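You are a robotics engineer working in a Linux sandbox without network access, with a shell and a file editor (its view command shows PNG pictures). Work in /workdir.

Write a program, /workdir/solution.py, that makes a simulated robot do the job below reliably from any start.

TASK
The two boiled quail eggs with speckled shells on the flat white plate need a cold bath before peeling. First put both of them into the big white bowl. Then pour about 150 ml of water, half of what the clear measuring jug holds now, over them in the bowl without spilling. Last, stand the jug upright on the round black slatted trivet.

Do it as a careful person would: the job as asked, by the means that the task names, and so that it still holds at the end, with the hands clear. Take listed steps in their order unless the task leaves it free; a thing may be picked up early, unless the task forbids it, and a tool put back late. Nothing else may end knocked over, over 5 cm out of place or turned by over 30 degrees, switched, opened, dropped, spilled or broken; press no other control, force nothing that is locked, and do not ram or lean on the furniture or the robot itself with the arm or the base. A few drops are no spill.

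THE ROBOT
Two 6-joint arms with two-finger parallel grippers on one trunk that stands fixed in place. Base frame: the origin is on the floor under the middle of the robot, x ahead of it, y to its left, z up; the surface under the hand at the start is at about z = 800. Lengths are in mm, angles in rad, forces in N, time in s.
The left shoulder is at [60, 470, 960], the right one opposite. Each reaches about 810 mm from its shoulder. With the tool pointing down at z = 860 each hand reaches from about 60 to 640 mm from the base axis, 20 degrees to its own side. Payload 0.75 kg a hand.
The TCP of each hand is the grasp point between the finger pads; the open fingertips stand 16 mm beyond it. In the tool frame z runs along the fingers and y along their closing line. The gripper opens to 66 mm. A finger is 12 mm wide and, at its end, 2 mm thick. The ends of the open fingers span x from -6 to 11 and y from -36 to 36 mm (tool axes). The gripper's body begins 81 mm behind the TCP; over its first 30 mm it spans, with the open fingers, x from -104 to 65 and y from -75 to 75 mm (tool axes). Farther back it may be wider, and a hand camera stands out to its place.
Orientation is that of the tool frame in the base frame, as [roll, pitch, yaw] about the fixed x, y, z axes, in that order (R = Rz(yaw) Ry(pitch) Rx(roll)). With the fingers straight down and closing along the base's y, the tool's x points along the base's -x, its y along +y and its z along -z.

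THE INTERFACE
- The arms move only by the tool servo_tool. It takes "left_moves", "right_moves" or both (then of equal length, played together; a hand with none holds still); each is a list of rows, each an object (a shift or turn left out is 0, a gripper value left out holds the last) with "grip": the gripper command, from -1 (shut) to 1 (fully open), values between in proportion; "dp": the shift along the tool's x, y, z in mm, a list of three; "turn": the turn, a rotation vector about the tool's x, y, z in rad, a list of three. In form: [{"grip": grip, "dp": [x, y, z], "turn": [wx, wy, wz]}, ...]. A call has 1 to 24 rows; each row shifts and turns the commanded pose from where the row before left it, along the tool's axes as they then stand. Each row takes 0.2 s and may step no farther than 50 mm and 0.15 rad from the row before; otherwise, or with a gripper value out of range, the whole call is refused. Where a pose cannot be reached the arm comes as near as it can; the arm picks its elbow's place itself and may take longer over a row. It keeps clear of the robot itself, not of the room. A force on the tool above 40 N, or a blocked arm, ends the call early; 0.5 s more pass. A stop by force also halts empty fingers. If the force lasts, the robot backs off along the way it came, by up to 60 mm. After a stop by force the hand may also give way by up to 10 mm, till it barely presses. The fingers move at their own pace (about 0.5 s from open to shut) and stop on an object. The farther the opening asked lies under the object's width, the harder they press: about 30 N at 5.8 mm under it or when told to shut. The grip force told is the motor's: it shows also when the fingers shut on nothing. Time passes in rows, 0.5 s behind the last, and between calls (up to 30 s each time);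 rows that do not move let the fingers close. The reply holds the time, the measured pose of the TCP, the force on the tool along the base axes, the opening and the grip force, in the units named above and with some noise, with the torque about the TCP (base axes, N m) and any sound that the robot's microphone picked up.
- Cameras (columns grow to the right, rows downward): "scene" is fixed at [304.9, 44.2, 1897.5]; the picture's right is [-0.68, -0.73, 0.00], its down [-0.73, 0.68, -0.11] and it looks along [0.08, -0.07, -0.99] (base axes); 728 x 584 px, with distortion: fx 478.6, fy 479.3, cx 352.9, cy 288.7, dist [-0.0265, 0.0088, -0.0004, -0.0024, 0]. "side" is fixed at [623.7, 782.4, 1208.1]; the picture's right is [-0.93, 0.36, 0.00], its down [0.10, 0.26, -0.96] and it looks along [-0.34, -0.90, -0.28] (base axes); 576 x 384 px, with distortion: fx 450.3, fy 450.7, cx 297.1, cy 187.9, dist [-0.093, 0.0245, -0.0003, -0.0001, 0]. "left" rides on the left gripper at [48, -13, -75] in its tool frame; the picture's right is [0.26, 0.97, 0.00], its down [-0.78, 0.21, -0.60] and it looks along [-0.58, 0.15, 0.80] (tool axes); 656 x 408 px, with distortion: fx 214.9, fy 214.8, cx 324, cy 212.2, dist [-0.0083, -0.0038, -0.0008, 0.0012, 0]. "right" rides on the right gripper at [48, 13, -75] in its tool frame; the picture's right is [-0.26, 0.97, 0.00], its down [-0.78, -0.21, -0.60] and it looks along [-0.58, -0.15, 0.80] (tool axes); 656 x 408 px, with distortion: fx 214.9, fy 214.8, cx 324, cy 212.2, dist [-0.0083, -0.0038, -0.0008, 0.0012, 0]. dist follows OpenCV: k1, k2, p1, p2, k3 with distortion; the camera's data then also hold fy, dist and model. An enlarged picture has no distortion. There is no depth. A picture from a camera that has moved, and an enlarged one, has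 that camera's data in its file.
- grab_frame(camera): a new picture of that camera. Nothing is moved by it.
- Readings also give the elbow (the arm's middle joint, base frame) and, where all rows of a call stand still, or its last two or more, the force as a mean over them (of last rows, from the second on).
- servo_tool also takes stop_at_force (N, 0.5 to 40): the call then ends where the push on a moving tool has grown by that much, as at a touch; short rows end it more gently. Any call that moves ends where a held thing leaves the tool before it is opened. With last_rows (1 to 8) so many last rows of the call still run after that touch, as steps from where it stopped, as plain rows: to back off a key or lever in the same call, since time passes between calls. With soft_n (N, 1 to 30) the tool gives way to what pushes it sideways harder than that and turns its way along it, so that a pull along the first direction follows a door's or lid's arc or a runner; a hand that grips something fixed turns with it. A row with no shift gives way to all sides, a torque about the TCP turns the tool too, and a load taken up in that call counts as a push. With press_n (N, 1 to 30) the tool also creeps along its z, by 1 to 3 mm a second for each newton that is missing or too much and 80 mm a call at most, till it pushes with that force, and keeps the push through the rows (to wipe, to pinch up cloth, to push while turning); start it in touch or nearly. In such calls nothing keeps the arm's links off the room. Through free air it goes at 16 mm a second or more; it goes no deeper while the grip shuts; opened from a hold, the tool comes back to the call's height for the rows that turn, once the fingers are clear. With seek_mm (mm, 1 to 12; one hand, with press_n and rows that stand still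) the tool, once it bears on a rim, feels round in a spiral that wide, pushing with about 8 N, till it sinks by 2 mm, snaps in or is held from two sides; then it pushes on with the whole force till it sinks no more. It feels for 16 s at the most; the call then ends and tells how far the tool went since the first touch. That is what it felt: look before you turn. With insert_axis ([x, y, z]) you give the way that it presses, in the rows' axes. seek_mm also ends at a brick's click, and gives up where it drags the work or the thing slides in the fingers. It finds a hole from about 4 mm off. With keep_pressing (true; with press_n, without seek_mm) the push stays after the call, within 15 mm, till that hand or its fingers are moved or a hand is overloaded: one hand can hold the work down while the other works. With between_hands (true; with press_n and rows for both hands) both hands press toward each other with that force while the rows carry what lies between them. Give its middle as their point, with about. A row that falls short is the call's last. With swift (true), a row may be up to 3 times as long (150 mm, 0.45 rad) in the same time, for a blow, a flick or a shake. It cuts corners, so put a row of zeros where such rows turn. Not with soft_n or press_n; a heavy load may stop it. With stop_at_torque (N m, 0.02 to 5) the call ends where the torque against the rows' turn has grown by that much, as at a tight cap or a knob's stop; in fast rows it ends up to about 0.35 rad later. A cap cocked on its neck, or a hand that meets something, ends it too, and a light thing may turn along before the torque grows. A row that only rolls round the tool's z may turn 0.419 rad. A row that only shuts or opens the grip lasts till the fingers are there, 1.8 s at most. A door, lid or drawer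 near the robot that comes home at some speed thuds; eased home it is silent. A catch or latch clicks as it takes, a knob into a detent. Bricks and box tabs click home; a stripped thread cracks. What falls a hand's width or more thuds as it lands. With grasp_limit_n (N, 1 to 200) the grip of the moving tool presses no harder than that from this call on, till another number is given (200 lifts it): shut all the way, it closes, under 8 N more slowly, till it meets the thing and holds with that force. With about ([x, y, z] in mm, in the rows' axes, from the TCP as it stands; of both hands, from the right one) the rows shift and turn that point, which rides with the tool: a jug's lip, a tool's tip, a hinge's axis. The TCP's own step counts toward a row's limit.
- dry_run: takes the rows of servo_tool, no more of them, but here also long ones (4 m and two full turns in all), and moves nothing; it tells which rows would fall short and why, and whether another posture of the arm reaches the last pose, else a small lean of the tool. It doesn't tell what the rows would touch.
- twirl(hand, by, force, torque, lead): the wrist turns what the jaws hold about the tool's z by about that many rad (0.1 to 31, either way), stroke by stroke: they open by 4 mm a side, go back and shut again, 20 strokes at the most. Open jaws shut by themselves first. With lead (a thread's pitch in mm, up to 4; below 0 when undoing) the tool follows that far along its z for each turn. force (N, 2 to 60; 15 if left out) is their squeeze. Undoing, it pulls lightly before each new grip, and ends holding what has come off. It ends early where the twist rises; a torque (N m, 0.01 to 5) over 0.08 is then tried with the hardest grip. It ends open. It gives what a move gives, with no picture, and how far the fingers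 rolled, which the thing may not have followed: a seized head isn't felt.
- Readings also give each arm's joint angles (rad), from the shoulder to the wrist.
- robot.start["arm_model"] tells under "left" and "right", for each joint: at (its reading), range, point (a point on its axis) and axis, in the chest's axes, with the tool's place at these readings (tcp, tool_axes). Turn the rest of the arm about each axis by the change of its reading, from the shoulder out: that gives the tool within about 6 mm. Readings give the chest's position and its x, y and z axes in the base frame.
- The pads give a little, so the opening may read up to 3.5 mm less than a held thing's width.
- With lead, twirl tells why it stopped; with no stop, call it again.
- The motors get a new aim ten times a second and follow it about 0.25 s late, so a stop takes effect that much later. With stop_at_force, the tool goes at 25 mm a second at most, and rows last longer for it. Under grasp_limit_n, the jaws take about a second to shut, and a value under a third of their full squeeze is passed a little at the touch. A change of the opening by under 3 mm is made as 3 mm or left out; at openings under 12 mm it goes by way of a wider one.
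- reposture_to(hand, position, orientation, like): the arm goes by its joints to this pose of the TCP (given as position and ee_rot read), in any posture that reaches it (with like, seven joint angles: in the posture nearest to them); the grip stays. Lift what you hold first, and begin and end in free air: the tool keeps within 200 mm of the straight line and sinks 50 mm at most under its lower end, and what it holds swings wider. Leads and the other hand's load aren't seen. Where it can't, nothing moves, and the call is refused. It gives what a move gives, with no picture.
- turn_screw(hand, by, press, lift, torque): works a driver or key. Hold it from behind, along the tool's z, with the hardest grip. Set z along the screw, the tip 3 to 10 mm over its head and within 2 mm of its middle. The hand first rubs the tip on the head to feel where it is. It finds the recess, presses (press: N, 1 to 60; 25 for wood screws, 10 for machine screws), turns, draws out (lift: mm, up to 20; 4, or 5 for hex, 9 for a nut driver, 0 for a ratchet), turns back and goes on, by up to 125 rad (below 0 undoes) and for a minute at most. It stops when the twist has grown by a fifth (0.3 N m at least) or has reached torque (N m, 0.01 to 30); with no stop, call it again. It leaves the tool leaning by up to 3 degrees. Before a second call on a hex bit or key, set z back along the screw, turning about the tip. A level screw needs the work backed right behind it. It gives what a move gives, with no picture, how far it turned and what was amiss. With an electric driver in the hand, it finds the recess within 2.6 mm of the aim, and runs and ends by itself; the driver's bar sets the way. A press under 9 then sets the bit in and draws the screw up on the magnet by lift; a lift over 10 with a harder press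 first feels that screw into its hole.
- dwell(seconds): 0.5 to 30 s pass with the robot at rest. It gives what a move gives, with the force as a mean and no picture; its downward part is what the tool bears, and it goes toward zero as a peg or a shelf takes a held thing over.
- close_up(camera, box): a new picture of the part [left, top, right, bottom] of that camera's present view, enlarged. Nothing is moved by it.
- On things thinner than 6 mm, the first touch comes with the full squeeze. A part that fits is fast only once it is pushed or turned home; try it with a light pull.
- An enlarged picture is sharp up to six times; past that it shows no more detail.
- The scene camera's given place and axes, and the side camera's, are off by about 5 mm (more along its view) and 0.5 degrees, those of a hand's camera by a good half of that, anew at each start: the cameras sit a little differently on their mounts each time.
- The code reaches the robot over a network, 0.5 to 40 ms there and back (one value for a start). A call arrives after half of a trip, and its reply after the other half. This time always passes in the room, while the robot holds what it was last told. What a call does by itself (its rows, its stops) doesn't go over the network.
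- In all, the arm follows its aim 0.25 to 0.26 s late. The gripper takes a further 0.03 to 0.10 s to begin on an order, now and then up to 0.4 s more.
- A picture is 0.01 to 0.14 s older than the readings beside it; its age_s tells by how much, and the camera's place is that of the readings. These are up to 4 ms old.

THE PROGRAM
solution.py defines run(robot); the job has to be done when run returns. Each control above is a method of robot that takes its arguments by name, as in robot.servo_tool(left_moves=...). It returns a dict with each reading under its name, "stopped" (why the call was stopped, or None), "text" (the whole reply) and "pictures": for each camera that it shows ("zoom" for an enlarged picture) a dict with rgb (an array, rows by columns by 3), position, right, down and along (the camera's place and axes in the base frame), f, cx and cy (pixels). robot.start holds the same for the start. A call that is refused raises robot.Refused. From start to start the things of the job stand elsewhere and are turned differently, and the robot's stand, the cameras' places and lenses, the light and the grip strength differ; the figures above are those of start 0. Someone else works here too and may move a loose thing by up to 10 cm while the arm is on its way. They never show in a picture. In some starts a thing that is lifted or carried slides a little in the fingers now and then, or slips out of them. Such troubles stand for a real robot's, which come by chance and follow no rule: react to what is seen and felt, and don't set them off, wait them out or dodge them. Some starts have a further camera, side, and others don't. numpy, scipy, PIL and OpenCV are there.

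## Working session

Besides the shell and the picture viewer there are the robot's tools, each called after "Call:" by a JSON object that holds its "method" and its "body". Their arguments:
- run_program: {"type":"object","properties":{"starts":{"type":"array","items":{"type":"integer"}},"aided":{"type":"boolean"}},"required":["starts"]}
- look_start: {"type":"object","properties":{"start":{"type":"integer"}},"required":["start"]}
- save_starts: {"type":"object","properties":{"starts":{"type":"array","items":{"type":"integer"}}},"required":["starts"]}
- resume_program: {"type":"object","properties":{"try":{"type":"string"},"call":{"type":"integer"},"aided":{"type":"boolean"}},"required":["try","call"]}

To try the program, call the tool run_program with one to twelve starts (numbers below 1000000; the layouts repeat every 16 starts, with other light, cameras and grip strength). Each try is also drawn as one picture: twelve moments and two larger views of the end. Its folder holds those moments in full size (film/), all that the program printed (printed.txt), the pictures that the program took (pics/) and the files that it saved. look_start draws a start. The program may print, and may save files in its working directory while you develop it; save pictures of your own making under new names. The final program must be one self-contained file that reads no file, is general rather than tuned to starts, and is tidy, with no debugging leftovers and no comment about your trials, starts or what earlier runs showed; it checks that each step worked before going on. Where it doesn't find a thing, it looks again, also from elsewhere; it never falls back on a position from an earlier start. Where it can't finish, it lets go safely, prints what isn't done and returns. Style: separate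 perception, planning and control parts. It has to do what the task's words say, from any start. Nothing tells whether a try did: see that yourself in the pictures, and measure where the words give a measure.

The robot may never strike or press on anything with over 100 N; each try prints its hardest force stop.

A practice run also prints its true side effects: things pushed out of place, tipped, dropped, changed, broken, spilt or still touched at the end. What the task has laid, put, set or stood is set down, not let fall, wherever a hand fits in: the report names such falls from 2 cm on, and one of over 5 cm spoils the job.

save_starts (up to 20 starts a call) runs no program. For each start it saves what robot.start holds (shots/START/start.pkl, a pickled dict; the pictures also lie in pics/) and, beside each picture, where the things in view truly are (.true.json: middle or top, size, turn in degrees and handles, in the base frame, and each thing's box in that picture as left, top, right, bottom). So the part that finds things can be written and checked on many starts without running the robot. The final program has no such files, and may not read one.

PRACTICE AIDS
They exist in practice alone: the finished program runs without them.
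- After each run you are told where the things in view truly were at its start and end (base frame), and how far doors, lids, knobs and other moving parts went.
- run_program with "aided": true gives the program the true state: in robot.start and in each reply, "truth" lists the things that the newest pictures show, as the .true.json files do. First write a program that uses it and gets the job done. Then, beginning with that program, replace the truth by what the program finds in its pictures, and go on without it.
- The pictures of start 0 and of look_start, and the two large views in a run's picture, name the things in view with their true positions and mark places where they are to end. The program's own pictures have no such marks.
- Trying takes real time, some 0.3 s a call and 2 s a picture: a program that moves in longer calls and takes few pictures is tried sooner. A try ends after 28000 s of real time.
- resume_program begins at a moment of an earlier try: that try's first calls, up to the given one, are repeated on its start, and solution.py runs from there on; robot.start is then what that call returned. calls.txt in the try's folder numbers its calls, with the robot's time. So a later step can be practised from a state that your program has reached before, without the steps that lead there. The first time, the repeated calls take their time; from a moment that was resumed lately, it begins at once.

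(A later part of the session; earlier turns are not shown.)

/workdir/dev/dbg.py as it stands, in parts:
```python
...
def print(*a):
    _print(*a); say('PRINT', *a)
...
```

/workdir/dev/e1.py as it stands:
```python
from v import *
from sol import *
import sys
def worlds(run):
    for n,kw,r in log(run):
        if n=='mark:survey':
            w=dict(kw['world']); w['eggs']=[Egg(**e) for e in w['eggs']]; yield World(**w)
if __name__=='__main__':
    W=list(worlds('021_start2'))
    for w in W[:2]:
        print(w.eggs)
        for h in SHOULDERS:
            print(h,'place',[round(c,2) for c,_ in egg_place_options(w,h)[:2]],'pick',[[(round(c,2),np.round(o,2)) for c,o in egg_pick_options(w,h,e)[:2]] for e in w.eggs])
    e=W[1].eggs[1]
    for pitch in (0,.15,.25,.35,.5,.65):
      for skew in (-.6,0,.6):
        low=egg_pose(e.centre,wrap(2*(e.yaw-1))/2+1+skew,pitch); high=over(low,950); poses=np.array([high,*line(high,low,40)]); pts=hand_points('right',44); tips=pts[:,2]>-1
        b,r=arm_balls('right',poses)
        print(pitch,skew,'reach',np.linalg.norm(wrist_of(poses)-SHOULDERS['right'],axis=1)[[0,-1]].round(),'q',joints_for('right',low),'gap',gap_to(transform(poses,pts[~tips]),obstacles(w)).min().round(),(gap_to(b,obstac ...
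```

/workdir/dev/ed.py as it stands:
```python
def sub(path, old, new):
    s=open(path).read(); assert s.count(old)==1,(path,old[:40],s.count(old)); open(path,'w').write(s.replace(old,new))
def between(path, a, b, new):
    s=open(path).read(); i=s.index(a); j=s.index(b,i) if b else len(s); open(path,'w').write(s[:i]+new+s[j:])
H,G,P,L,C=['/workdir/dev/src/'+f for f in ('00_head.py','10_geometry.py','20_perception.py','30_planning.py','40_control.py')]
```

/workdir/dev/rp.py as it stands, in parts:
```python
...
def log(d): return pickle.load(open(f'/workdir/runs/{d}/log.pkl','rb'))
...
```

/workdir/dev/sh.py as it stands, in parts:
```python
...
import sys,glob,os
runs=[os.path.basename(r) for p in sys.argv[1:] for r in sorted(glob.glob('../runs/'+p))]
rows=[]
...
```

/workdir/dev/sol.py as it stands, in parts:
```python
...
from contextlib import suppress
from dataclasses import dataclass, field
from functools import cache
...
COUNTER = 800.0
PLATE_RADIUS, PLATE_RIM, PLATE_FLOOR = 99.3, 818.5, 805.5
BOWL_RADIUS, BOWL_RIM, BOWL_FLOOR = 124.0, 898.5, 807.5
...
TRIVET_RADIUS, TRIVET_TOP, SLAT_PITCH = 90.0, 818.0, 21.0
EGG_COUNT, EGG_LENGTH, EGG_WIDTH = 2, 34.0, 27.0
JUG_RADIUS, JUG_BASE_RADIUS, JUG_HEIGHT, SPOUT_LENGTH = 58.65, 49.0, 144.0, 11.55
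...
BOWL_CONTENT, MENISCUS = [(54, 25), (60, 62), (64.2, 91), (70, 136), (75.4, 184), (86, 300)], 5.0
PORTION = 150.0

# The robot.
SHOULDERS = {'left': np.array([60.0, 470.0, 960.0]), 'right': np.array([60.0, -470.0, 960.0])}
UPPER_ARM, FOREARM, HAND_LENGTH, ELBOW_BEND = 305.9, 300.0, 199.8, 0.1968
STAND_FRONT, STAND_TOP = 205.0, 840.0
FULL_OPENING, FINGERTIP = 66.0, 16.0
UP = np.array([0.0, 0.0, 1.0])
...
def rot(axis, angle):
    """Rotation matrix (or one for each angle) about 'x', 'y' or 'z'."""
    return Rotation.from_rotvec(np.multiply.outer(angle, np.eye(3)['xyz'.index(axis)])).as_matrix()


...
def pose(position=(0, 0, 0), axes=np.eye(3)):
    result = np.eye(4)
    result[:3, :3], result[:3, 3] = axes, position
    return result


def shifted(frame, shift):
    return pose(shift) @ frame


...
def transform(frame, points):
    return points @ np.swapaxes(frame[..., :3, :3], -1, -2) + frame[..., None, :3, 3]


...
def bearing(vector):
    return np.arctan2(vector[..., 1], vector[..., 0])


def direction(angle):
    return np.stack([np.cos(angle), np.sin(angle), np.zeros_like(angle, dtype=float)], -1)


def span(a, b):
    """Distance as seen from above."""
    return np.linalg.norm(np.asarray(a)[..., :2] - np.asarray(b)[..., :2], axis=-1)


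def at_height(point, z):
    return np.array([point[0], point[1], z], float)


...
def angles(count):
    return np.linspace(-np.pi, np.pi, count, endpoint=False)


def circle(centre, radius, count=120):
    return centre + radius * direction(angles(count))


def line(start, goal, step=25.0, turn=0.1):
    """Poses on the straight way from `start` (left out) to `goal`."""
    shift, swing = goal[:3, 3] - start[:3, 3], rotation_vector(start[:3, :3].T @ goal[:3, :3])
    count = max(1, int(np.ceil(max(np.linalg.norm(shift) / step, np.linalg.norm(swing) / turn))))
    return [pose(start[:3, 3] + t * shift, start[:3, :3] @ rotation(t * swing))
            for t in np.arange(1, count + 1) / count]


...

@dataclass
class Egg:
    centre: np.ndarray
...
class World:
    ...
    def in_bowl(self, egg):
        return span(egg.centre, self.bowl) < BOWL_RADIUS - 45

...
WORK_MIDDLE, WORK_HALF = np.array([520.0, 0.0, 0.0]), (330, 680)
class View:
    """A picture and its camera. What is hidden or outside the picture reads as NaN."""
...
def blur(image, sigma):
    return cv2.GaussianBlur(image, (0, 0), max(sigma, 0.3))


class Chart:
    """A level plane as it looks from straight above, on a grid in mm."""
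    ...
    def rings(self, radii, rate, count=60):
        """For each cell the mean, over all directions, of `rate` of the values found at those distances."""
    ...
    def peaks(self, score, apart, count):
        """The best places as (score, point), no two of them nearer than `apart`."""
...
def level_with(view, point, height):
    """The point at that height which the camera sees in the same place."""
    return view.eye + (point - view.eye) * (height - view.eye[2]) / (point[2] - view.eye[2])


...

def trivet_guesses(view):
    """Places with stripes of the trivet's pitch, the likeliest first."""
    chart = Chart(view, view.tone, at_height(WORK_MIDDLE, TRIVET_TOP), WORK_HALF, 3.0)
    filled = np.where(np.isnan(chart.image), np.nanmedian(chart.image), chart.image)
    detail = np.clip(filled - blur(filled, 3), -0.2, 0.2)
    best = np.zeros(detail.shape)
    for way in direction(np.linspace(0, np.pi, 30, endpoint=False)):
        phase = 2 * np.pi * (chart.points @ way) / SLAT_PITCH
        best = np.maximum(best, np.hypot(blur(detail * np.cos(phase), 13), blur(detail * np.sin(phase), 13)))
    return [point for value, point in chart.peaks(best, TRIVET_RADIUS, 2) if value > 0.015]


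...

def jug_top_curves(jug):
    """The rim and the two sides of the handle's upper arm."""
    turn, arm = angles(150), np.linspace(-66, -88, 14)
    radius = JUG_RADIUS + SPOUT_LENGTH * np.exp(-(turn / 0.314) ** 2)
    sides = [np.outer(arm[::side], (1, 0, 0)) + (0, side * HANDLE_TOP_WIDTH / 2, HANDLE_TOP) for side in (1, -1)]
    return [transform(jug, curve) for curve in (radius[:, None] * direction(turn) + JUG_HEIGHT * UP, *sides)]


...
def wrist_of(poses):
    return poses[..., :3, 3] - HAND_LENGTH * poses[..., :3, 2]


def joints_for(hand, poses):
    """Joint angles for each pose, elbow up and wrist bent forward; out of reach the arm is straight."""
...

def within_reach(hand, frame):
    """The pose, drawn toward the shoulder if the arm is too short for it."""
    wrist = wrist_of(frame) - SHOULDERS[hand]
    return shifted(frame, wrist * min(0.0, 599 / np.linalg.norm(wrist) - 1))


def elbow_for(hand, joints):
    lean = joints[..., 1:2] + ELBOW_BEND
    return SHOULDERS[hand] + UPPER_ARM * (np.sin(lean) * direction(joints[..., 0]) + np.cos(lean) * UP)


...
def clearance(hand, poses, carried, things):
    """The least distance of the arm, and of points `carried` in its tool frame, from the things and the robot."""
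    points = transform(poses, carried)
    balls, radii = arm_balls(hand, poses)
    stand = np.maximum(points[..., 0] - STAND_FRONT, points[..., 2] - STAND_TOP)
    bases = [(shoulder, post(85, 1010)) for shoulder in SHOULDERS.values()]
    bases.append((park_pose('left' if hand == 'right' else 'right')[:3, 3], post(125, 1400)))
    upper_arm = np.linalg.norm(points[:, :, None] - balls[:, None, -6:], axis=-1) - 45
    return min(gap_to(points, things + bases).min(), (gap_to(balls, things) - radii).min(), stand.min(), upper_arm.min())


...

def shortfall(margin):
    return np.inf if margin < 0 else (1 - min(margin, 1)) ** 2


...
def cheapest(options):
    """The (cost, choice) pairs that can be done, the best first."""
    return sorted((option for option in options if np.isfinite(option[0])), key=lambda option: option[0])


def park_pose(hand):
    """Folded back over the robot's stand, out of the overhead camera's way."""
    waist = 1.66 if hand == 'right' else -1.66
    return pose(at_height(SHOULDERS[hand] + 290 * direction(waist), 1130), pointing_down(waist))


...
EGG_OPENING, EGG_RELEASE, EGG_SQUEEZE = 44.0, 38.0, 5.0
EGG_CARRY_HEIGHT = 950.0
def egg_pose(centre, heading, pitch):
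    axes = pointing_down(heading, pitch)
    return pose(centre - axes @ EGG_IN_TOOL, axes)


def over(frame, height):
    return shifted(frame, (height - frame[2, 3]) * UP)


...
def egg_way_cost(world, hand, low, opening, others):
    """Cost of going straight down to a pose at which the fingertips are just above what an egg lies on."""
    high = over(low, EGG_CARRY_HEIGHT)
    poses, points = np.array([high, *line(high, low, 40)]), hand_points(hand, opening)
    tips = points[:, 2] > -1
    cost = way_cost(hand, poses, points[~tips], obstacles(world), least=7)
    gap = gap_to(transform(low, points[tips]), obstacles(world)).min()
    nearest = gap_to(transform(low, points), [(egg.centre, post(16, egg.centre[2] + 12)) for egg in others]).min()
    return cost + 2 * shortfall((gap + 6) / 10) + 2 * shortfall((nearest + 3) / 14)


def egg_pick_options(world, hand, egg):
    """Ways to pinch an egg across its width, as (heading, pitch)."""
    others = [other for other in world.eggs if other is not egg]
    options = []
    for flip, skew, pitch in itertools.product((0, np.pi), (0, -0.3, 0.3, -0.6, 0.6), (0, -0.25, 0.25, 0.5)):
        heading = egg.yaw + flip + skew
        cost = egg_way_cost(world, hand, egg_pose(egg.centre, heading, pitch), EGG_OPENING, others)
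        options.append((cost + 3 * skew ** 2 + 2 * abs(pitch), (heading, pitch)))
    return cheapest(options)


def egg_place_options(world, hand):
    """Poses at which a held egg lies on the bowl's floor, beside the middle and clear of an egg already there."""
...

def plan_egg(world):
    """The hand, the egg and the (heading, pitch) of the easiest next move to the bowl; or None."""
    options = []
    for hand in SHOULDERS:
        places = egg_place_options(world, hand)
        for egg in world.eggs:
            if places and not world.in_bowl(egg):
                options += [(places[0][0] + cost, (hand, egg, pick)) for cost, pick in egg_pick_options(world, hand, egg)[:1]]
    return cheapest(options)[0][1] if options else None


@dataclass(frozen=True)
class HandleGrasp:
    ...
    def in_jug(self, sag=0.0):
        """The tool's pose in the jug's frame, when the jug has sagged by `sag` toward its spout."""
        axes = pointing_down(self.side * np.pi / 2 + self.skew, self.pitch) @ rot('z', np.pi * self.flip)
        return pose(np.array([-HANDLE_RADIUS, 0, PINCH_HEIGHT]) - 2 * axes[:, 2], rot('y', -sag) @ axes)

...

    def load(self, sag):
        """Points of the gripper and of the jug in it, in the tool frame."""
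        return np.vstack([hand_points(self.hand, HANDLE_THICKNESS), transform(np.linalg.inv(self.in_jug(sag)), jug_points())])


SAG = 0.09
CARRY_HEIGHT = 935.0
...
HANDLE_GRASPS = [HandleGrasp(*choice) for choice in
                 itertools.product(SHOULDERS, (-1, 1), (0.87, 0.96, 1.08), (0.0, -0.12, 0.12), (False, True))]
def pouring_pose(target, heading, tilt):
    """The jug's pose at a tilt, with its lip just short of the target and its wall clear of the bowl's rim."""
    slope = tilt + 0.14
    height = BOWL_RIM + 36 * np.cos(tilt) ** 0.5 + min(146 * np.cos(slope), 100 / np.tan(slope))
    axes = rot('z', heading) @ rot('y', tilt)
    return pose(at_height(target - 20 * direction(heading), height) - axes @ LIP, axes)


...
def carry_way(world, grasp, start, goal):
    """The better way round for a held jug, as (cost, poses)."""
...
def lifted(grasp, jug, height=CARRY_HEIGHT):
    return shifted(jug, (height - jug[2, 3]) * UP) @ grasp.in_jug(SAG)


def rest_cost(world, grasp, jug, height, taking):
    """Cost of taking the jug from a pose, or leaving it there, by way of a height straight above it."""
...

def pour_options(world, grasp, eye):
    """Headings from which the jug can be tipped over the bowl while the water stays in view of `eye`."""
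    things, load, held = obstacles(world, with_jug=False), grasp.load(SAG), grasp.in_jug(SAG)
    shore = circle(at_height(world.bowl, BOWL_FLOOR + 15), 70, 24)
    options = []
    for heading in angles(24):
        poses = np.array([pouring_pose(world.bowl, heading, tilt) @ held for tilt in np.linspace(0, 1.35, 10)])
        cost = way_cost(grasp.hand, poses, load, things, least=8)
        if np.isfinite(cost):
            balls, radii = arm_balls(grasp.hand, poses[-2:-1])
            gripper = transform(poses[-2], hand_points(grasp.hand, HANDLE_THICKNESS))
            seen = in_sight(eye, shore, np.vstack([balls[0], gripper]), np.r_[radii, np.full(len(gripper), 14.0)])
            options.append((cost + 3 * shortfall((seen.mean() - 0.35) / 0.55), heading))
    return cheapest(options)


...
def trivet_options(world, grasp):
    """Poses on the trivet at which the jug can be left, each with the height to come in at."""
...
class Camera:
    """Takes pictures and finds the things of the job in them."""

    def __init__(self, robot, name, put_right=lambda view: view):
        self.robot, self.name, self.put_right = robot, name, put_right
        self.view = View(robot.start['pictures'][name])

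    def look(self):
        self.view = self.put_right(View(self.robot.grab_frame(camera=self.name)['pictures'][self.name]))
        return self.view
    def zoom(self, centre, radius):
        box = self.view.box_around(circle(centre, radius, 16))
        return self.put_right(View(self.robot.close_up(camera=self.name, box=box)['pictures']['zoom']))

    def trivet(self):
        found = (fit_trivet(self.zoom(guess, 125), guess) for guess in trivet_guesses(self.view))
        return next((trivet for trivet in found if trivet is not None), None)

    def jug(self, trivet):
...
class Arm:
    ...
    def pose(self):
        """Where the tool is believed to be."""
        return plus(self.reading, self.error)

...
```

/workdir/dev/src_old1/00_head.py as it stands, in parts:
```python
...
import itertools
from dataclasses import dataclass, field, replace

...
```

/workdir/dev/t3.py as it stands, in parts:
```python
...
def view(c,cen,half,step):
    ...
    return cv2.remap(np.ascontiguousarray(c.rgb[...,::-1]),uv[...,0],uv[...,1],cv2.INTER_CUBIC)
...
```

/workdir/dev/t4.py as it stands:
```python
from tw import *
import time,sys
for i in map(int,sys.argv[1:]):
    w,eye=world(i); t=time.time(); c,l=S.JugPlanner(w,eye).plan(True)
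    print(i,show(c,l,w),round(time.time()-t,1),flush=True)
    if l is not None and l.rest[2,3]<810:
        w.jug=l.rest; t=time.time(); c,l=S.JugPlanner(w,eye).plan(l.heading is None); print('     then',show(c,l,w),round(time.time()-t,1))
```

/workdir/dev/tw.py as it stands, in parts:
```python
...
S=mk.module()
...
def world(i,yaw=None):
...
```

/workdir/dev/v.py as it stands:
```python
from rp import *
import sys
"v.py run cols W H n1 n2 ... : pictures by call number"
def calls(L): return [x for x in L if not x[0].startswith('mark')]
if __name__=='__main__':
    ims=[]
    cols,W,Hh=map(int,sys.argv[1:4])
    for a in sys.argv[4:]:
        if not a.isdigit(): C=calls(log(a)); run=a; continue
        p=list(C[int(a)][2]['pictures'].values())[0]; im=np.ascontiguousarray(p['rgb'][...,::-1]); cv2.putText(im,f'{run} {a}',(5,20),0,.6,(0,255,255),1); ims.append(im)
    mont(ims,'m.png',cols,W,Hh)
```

View /workdir/dev/m.png

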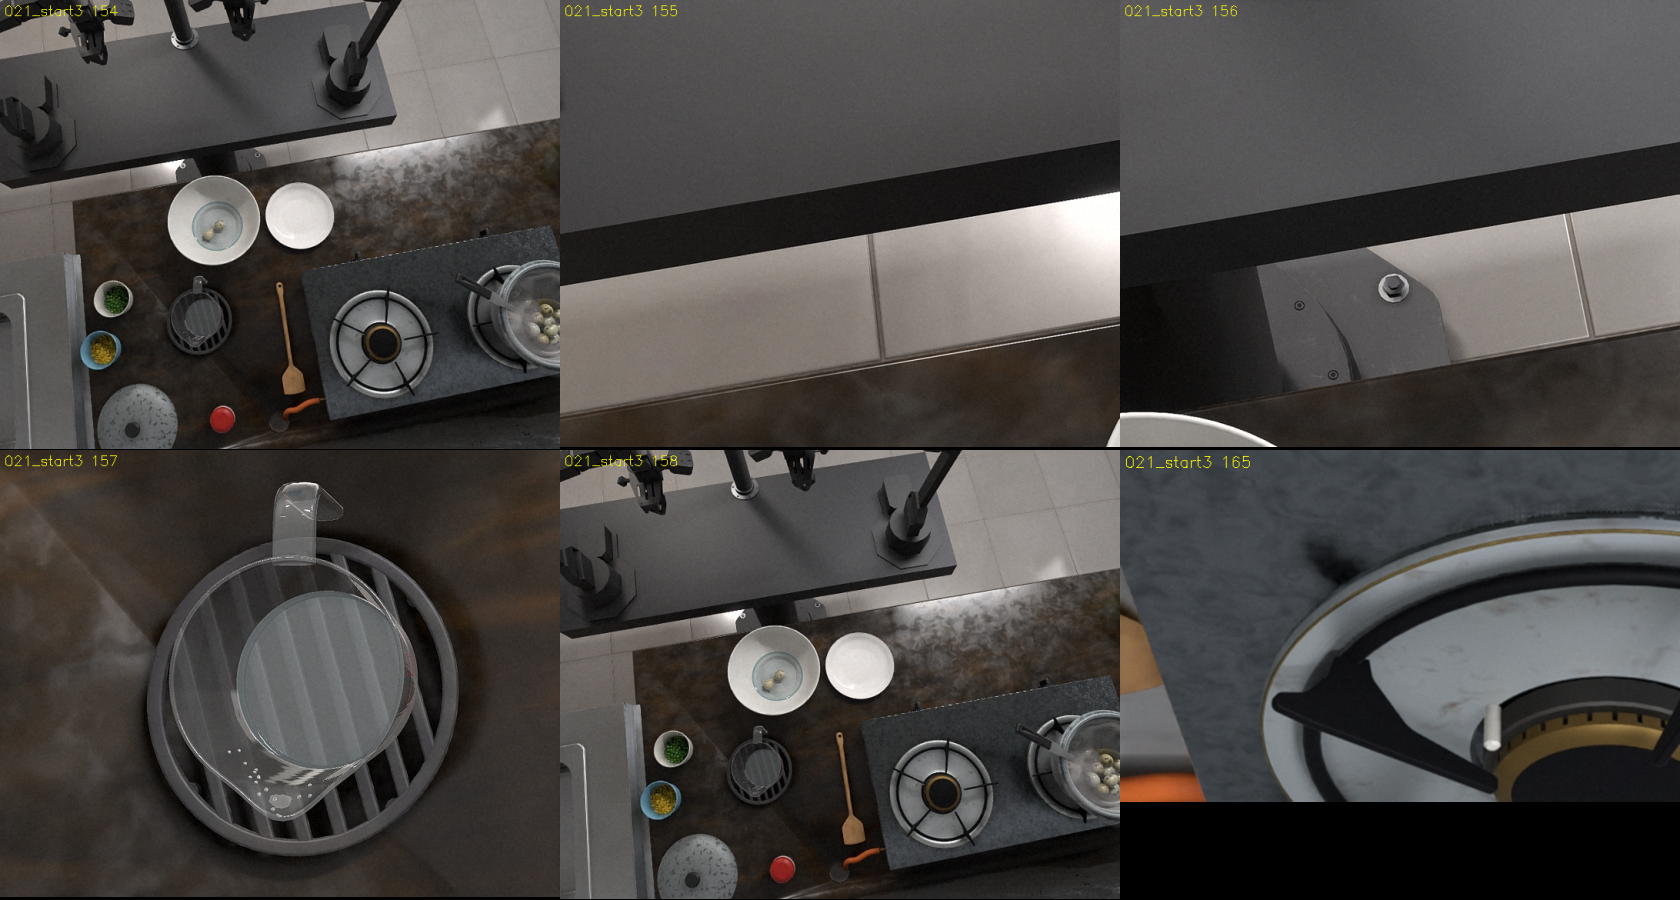

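```bash
cd /workdir/dev; python - <<'E'
from ed import *
between(P,"def trivet_guesses","def jug_top_curves",'''def slat_waves(chart):
    """The chart's fine detail times a wave of the slats' pitch, for each direction in turn."""
    filled = np.where(np.isnan(chart.image), np.nanmedian(chart.image), chart.image)
    detail = np.clip(filled - blur(filled, 9 / chart.step), -0.2, 0.2)
    for way in direction(np.linspace(0, np.pi, 45, endpoint=False)):
        yield detail * np.exp(2j * np.pi * (chart.points @ way) / SLAT_PITCH)


def trivet_guesses(view):
    """Places with stripes of the trivet's pitch, the likeliest first."""
    chart = Chart(view, view.tone, at_height(WORK_MIDDLE, TRIVET_TOP), WORK_HALF, 3.0)
    score = np.max([np.hypot(blur(wave.real, 13), blur(wave.imag, 13)) for wave in slat_waves(chart)], axis=0)
    score[chart.points[..., 0] < STAND_FRONT + TRIVET_RADIUS] = 0
    return [point for value, point in chart.peaks(score, TRIVET_RADIUS, 3) if value > 0.012]


def fit_trivet(view, guess, reach=40):
    """The middle of the trivet's top from a close picture, by a ring with slats in it; or None."""
    chart = Chart(view, view.tone, guess, TRIVET_RADIUS + reach, 1.0)
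    score = sum(chart.rings(TRIVET_RADIUS + np.array([-5, beside]), lambda ring, gap: np.clip((ring - gap) / 0.3, -0.3, 1), 90)
                for beside in (-12, 2))
    value, point = chart.peaks(score, 1, 1)[0]
    if value < 0.4:
        return None
    inside = Chart(view, view.tone, point, 76, 2.0)
    stripes = [abs(wave[span(inside.points, point) < 76].mean()) for wave in slat_waves(inside)]
    return point if max(stripes) > max(0.012, 5 * np.median(stripes)) else None


''')
E
cat > t13.py <<'E'
from v import *
from sol import *
import sys,glob,os,re
runs=[os.path.basename(r) for p in sys.argv[1:] for r in sorted(glob.glob('../runs/'+p))]
def stats(view,guess,reach):
    chart = Chart(view, view.tone, guess, TRIVET_RADIUS + reach, 1.0)
    score = sum(chart.rings(TRIVET_RADIUS + np.array([-5, beside]), lambda ring, gap: np.clip((ring - gap) / 0.3, -0.3, 1), 90) for beside in (-12, 2))
    value, point = chart.peaks(score, 1, 1)[0]
    inside = Chart(view, view.tone, point, 76, 2.0)
    st = [abs(wave[span(inside.points, point) < 76].mean()) for wave in slat_waves(inside)]
    return value,point,max(st),max(st)/np.median(st)
for run in runs:
    L=log(run); tv=[kw['world']['trivet'] for n,kw,r in L if n=='mark:survey'][0]; out=[]; neg=[]
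    for i,(n,kw,r) in enumerate(calls(L)[:200]):
        if n!='close_up': continue
        v=View(r['pictures']['zoom']); ray=v.axes@np.r_[(v.size/2-v.middle)/v.focal,1]; c=level_with(v,v.eye+ray,818)
        if span(c,tv)<70:
            s=stats(v,at_height(c,818),70); out.append(f'{s[0]:.2f}/{s[2]:.3f}/{s[3]:.0f}/{span(s[1],tv):.0f}')
        elif kw['camera']!='scene' or i<40 or 150<i<170:
            s=stats(v,at_height(c,818),40)
            if s[0]>.35: neg.append(f'{s[0]:.2f}/{s[2]:.3f}/{s[3]:.0f}')
    print(run,' '.join(out[:1]+out[-5:]),'| NEG',' '.join(neg[:6]))
E
python t13.py '011*' '021*' 2>&1 | grep -v Warn
```

```text
011_start0 1.82/0.103/74/1 1.83/0.103/72/1 1.83/0.105/84/1 1.17/0.039/7/3 1.44/0.047/12/2 1.44/0.047/11/2 | NEG 0.60/0.015/6 0.41/0.005/2 0.60/0.016/7 0.40/0.003/2 0.40/0.008/3
011_start15 1.84/0.113/47/0 1.83/0.112/44/0 1.83/0.114/53/0 1.43/0.057/12/1 1.68/0.052/11/0 1.68/0.052/11/0 | NEG 0.48/0.009/3 0.36/0.007/4 0.48/0.009/3 0.36/0.003/2
011_start7 1.86/0.106/58/0 1.86/0.105/57/0 1.86/0.105/57/0 1.86/0.105/57/0 1.86/0.105/56/0 1.86/0.105/58/0 | NEG 0.50/0.008/3 0.43/0.004/2 0.50/0.008/3 0.43/0.002/2
021_start1 1.87/0.100/78/1 1.86/0.104/73/1 1.53/0.043/12/1 1.65/0.038/11/1 1.84/0.043/8/3 1.83/0.044/8/4 | NEG 0.44/0.008/2 0.43/0.006/2 0.43/0.008/2 0.43/0.005/2 0.40/0.007/4 0.39/0.005/2
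021_start2 1.89/0.108/48/0 1.89/0.107/47/0 1.90/0.107/47/0 1.90/0.107/48/0 1.90/0.107/47/0 1.89/0.107/48/0 | NEG 0.43/0.008/2 0.42/0.007/5 0.43/0.008/2 0.42/0.004/2 0.44/0.008/2
021_start3 1.79/0.110/71/0 1.42/0.047/10/4 1.67/0.036/8/3 1.66/0.035/7/3 1.66/0.036/7/3 1.66/0.035/7/3 | NEG 0.44/0.010/4 0.42/0.004/2 0.45/0.010/4 0.38/0.003/2 0.57/0.016/3 0.38/0.005/2
021_start4 1.82/0.104/53/0 1.80/0.106/64/1 1.30/0.049/13/3 1.31/0.043/9/1 1.64/0.042/9/0 1.65/0.042/9/0 | NEG 0.56/0.008/2 0.44/0.007/4 0.55/0.008/3 0.44/0.004/3 0.39/0.004/3
021_start5 1.77/0.114/62/1 1.77/0.113/62/1 1.77/0.113/63/1 1.78/0.116/72/1 1.79/0.115/71/1 1.77/0.113/62/1 | NEG 0.49/0.006/2 0.40/0.004/3 0.48/0.006/2 0.40/0.003/2
021_start7 1.86/0.106/58/0 1.85/0.109/61/1 1.20/0.030/6/2 1.14/0.029/7/1 1.51/0.046/13/0 1.51/0.046/14/0 | NEG 0.50/0.008/3 0.43/0.004/2 0.50/0.008/3 0.43/0.002/2 0.40/0.004/2
```

```bash
cd /workdir/dev; cp -r src src_old2; python - <<'E'
from ed import *
sub(P,"    if value < 0.4:\n","    if value < 0.7:\n")
sub(P,"""    stripes = [abs(wave[span(inside.points, point) < 76].mean()) for wave in slat_waves(inside)]
    return point if max(stripes) > max(0.012, 5 * np.median(stripes)) else None""","""    stripes = max(abs(wave[span(inside.points, point) < 76].mean()) for wave in slat_waves(inside))
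    return point if stripes > 0.018 else None""")
sub(H,"from dataclasses import dataclass, field","from dataclasses import dataclass, field, replace")
sub(H,"PORTION = 150.0\n","PORTION = 150.0\nJUG_WEIGHT = {'full': 4.5, 'half': 3.0}  # N\n")
sub(H,"STAND_FRONT,","ARM_WEIGHTS = (8.4, 8.3, 3.8)  # N, lumped at the elbow, the wrist and the TCP\nSHOULDER_STRENGTH = 10.1  # N m, the load that a shoulder lifts with ease\nSTAND_FRONT,")
sub(L,'''def within_reach(hand, frame):
    """The pose, drawn toward the shoulder if the arm is too short for it."""
    wrist = wrist_of(frame) - SHOULDERS[hand]
    return shifted(frame, wrist * min(0.0, 599 / np.linalg.norm(wrist) - 1))''','''def within_reach(hand, frame, reach=599.0):
    """The pose, drawn toward the shoulder if the wrist would be farther from it than `reach`."""
    wrist = wrist_of(frame) - SHOULDERS[hand]
    return shifted(frame, wrist * min(0.0, reach / np.linalg.norm(wrist) - 1))''')
sub(L,"def shortfall(margin):",'''def overload(hand, poses, payload, weight, strength):
    """Cost of raising the shoulder, along a way, against more than its strength; `payload` is in the tool frame."""
    poses = np.asarray(poses)
    joints = joints_for(hand, poses)
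    places = (elbow_for(hand, joints), wrist_of(poses), poses[:, :3, 3], transform(poses, payload)[:, 0])
    levers = [((place - SHOULDERS[hand]) * direction(joints[:, 0])).sum(-1) / 1000 for place in places]
    excess = np.maximum(np.dot((*ARM_WEIGHTS, weight), levers) - strength, 0)
    return 30 * np.maximum(-np.diff(joints[:, 1]), 0) @ excess[1:]


def shortfall(margin):''')
sub(L,"    high = over(low, EGG_CARRY_HEIGHT)\n","    high = within_reach(hand, over(low, EGG_CARRY_HEIGHT), 582)\n")
sub(L,"(0, -0.25, 0.25, 0.5)):","(0, -0.25, 0.25, 0.38, 0.5)):")
between(L,"def plan_egg","@dataclass(frozen=True)",'''def egg_relay_options(world, hand):
    """Poses at which a hand can lay an egg back on the plate so that the other hand can take it to the bowl."""
    other = OTHER_HAND[hand]
    options = []
    for place_cost, _ in egg_place_options(world, other)[:1]:
        for spot in circle(at_height(world.plate, PLATE_FLOOR + EGG_WIDTH / 2), 42, 12):
            yaw = bearing(spot - SHOULDERS[other])
            for pick_cost, _ in egg_pick_options(world, other, Egg(spot, yaw))[:1]:
                lows = [egg_pose(spot, heading, 0.0) for heading in (yaw, yaw + np.pi)]
                options += [(place_cost + pick_cost + egg_way_cost(world, hand, low, EGG_RELEASE, world.eggs), low) for low in lows]
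    return cheapest(options)


@dataclass
class EggMove:
    """Which hand takes which egg how, and the pose at which it lays it back on the plate, if it can't reach the bowl."""
    hand: str
    egg: Egg
    heading: float
    pitch: float
    relay: np.ndarray = None


def plan_egg(world, relay_price=2.5):
    """The easiest next move of an egg toward the bowl; or None."""
    picks = [(cost, EggMove(hand, egg, *pick)) for hand in SHOULDERS for egg in world.eggs if not world.in_bowl(egg)
             for cost, pick in egg_pick_options(world, hand, egg)[:1]]
    places = {hand: egg_place_options(world, hand)[:1] for hand in SHOULDERS}
    options = cheapest((cost + more, move) for cost, move in picks for more, _ in places[move.hand])
    if not options or options[0][0] > relay_price:
        for cost, move in picks:
            rest = replace(world, eggs=[egg for egg in world.eggs if egg is not move.egg])
            options += [(cost + more + relay_price, replace(move, relay=low)) for more, low in egg_relay_options(rest, move.hand)[:1]]
    return cheapest(options)[0][1] if options else None


''')
sub(H,"UPPER_ARM, FOREARM,","OTHER_HAND = {'left': 'right', 'right': 'left'}\nUPPER_ARM, FOREARM,")
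sub(L,"park_pose('left' if hand == 'right' else 'right')","park_pose(OTHER_HAND[hand])")
sub(L,"    def load(self, sag):",'''    def effort(self, poses, filling, strength):
        """Cost to the shoulder of taking the jug through the poses."""
        middle = transform(np.linalg.inv(self.in_jug(SAG)), 45 * UP)
        return overload(self.hand, poses, middle, JUG_WEIGHT[filling], strength)

    def load(self, sag):''')
sub(L,"def pour_options(world, grasp, eye):","def pour_options(world, grasp, eye, strength):")
sub(L,"            options.append((cost + 3 * shortfall((seen.mean()","            cost += grasp.effort(poses, 'full', strength) + grasp.effort(poses[::-1], 'half', strength)\n            options.append((cost + 3 * shortfall((seen.mean()")
between(L,"@dataclass\nclass Leg",None,'''def stopping_places(world):
    """Where the jug can be stood down on the way: where it is, and on the free counter between there and the bowl."""
    here = world.jug[:3, 3]
    turns = bearing(here - world.bowl) + np.array([-0.2, 0.0, 0.2])
    beside = at_height(world.bowl, COUNTER) + (BOWL_RADIUS + JUG_RADIUS + 28) * direction(turns)
    front = max(world.bowl[0], world.plate[0]) - 65
    return [here] + [place for place in beside if 30 < span(place, here) < 160 and front < place[0] < here[0] + 20
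                     and span(place, world.trivet) > TRIVET_RADIUS + JUG_RADIUS]


@dataclass
class Leg:
    """One spell of holding the jug: how it is held, the heading to pour at (or None) and where it is left."""
    grasp: HandleGrasp
    heading: float
    rest: np.ndarray
    height: float


class JugPlanner:
    """Finds the way to pour and to bring the jug to the trivet.

    Where no one grasp serves for all of it, the jug is turned and stood down on the way for a new grasp.
    Each search gives (cost, leg), and `full` tells whether the water is still to be poured.
    """
    NONE, STOP_PRICE = (np.inf, None), 2.2

    def __init__(self, world, eye, strength):
        self.world, self.strength = world, strength
        self.stops = [pose(place, rot('z', yaw)) for place in stopping_places(world) for yaw in angles(24)]
        self.pours = cache(lambda grasp: pour_options(world, grasp, eye, strength)[:8])
        self.trivet_rests = cache(lambda grasp: trivet_options(world, grasp))
        self.after_stop = cache(lambda stop, full: self.take(self.stops[stop], full, self.to_trivet, 8.0)[0])

    def plan(self, full):
        """The next leg for a jug that stands."""
        return self.with_stop_if_need_be(self.take(self.world.jug, full, self.to_trivet, np.inf),
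                                         lambda bound: self.take(self.world.jug, full, self.to_stop, bound))

    def plan_on(self, grasp, start, full):
        """The rest of the leg for a jug that is held."""
        return self.with_stop_if_need_be(self.to_trivet(grasp, start, full, np.inf),
                                         lambda bound: self.to_stop(grasp, start, full, bound))

    def with_stop_if_need_be(self, direct, search):
        return direct if direct[0] < self.STOP_PRICE + 1 else min(direct, search(direct[0]), key=lambda found: found[0])

    def take(self, jug, full, onward, bound):
        best = self.NONE
        for cost, grasp in cheapest((rest_cost(self.world, grasp, jug, CARRY_HEIGHT, True) + grasp.price(), grasp)
                                    for grasp in HANDLE_GRASPS):
            top = lifted(grasp, jug)
            cost += self.effort(grasp, line(jug @ grasp.in_jug(), top), full)
            if cost < bound - 0.3:
                more, leg = onward(grasp, top, full, bound - cost)
                if cost + more < bound:
                    best, bound = (cost + more, leg), cost + more
        return best

    def to_trivet(self, grasp, start, full, bound):
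        return self.route(grasp, start, full, full, self.trivet_rests(grasp), bound)

    def to_stop(self, grasp, start, full, bound):
        best = self.NONE
        costs = cheapest((rest_cost(self.world, grasp, stop, CARRY_HEIGHT, False) + self.STOP_PRICE
                          + span(stop[:3, 3], self.world.jug[:3, 3]) / 200, index) for index, stop in enumerate(self.stops))
        for pour in (True, False) if full else (False,):
            if not pour or self.pours(grasp):
                rests = cheapest((cost + self.after_stop(index, full and not pour), (self.stops[index], CARRY_HEIGHT))
                                 for cost, index in costs if cost < bound - 0.5)
                best = min(best, self.route(grasp, start, full, pour, rests, bound), key=lambda found: found[0])
                bound = min(bound, best[0])
        return best

    def route(self, grasp, start, full, pour, rests, bound):
        """The best way under `bound` from the tool pose `start`, by a pour if asked, to one of the rests."""
        best = self.NONE
        if not rests or rests[0][0] >= bound:
            return best
        for cost, heading in self.pours(grasp) if pour else [(0.0, None)]:
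            via = start
            if pour and cost + rests[0][0] < bound:
                via = pouring_pose(self.world.bowl, heading, 0.0) @ grasp.in_jug(SAG)
                cost += self.carrying(grasp, start, via, full)
            for price, (rest, height) in rests[:30]:
                if cost + price >= bound - 0.2:
                    break
                total = cost + price + self.carrying(grasp, via, lifted(grasp, rest, height), full and not pour)
                if total < bound:
                    best, bound = (total, Leg(grasp, heading, rest, height)), total
        return best

    def carrying(self, grasp, start, goal, full):
        cost, poses = carry_way(self.world, grasp, start, goal)
        return cost + self.effort(grasp, poses, full) if poses else cost

    def effort(self, grasp, poses, full):
        return grasp.effort(poses, 'full' if full else 'half', self.strength)
''')
sub('t4.py',"c,l=S.JugPlanner(w,eye).plan(True)","c,l=S.JugPlanner(w,eye,S.SHOULDER_STRENGTH).plan(True)")
sub('t4.py',"S.JugPlanner(w,eye).plan(l.heading","S.JugPlanner(w,eye,S.SHOULDER_STRENGTH).plan(l.heading")
sub('t4.py',"        w.jug=l.rest;","        print('     moved',(l.rest[:3,3]-w.jug[:3,3]).round()); w.jug=l.rest;")
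E
python t4.py 0 1 2 3 4 5 6 7 > a.txt & python t4.py 8 9 10 11 12 13 14 15 > b.txt; wait; cat a.txt b.txt; python - <<'E'
from e1 import *
import time
for w in list(worlds('021_start2'))[:2]:
    t=time.time(); m=plan_egg(w); print(m,time.time()-t)
for run in ('011_start0','011_start15','021_start1','021_start3','021_start4','021_start5','021_start7'):
    C=calls(log(run)); print(run,[(h,np.percentile([r[h+'_gripper_force'] for n,k,r in C if 5<r.get(h+'_grip_width',0)<17] or [0],50),max([r[h+'_grip_width'] for n,k,r in C if 5<r.get(h+'_grip_width',0)<17] or [0])) for h in SHOULDERS])
E
```

```text
0 cost 1.95 right side 1 pitch 0.87 skew 0.0 flip True pour 15 restyaw -20 off 0 h 935.0 0.4
1 cost 5.53 right side 1 pitch 0.87 skew 0.0 flip False pour None restyaw 0 off 339 h 935.0 25.4
     moved [-41.  73.   0.]
     then cost 2.05 left side -1 pitch 0.87 skew 0.0 flip False pour -15 restyaw 70 off 0 h 873.0 1.1
2 cost 2.38 right side -1 pitch 0.87 skew 0.0 flip False pour 75 restyaw 80 off 0 h 935.0 0.4
3 cost 1.50 right side 1 pitch 0.87 skew 0.0 flip False pour -30 restyaw -10 off 0 h 873.0 1.0
4 cost 1.48 right side -1 pitch 0.87 skew 0.0 flip False pour 90 restyaw 60 off 0 h 935.0 1.0
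5 cost 6.82 right side -1 pitch 0.87 skew 0.0 flip False pour 135 restyaw 30 off 362 h 935.0 22.4
     moved [ 3. 60.  0.]
     then cost 2.01 left side -1 pitch 1.08 skew 0.0 flip False pour None restyaw 0 off 0 h 935.0 1.2
6 cost 1.33 right side 1 pitch 0.87 skew 0.0 flip False pour 15 restyaw -30 off 0 h 935.0 3.5
7 cost 1.12 right side 1 pitch 0.87 skew 0.0 flip False pour -30 restyaw 20 off 0 h 935.0 1.7
8 cost 1.13 right side -1 pitch 0.87 skew 0.0 flip False pour 75 restyaw 60 off 0 h 935.0 3.2
9 cost 3.69 right side 1 pitch 0.96 skew 0.12 flip False pour 15 restyaw 0 off 0 h 873.0 7.3
10 cost 1.54 right side -1 pitch 0.87 skew 0.0 flip False pour 75 restyaw 70 off 0 h 935.0 1.7
11 cost 1.61 right side 1 pitch 0.87 skew 0.0 flip False pour -30 restyaw 0 off 0 h 935.0 3.1
12 cost 3.21 right side 1 pitch 1.08 skew 0.12 flip False pour 30 restyaw -10 off 0 h 935.0 1.7
13 cost 5.08 right side 1 pitch 0.87 skew 0.0 flip False pour None restyaw 0 off 384 h 935.0 19.0
     moved [ 7. 98.  0.]
     then cost 1.82 left side -1 pitch 0.87 skew 0.0 flip False pour -15 restyaw 30 off 0 h 873.0 0.8
14 cost 0.71 right side -1 pitch 0.96 skew 0.0 flip False pour 90 restyaw 90 off 0 h 935.0 1.8
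15 cost 0.64 right side -1 pitch 0.96 skew 0.0 flip False pour 105 restyaw 90 off 0 h 935.0 2.1
EggMove(hand='right', egg=Egg(centre=array([342.15, 123.93, 819.  ]), yaw=np.float64(1.0367691477667904)), heading=np.float64(1.0367691477667904), pitch=0.38, relay=None) 0.5307974815368652
EggMove(hand='right', egg=Egg(centre=array([398.49,  79.91, 819.  ]), yaw=np.float64(0.896287348828643)), heading=np.float64(0.896287348828643), pitch=0.38, relay=None) 1.3663311004638672
011_start0 [('left', np.float64(0.0), 0), ('right', np.float64(30.0), 9.7)]
011_start15 [('left', np.float64(0.0), 0), ('right', np.float64(26.1), 10.0)]
021_start1 [('left', np.float64(23.0), 9.6), ('right', np.float64(23.0), 10.8)]
021_start3 [('left', np.float64(0.0), 0), ('right', np.float64(20.0), 11.5)]
021_start4 [('left', np.float64(0.0), 0), ('right', np.float64(33.1), 9.9)]
021_start5 [('left', np.float64(28.05), 9.6), ('right', np.float64(28.0), 10.2)]
021_start7 [('left', np.float64(0.0), 0), ('right', np.float64(33.0), 9.7)]
```

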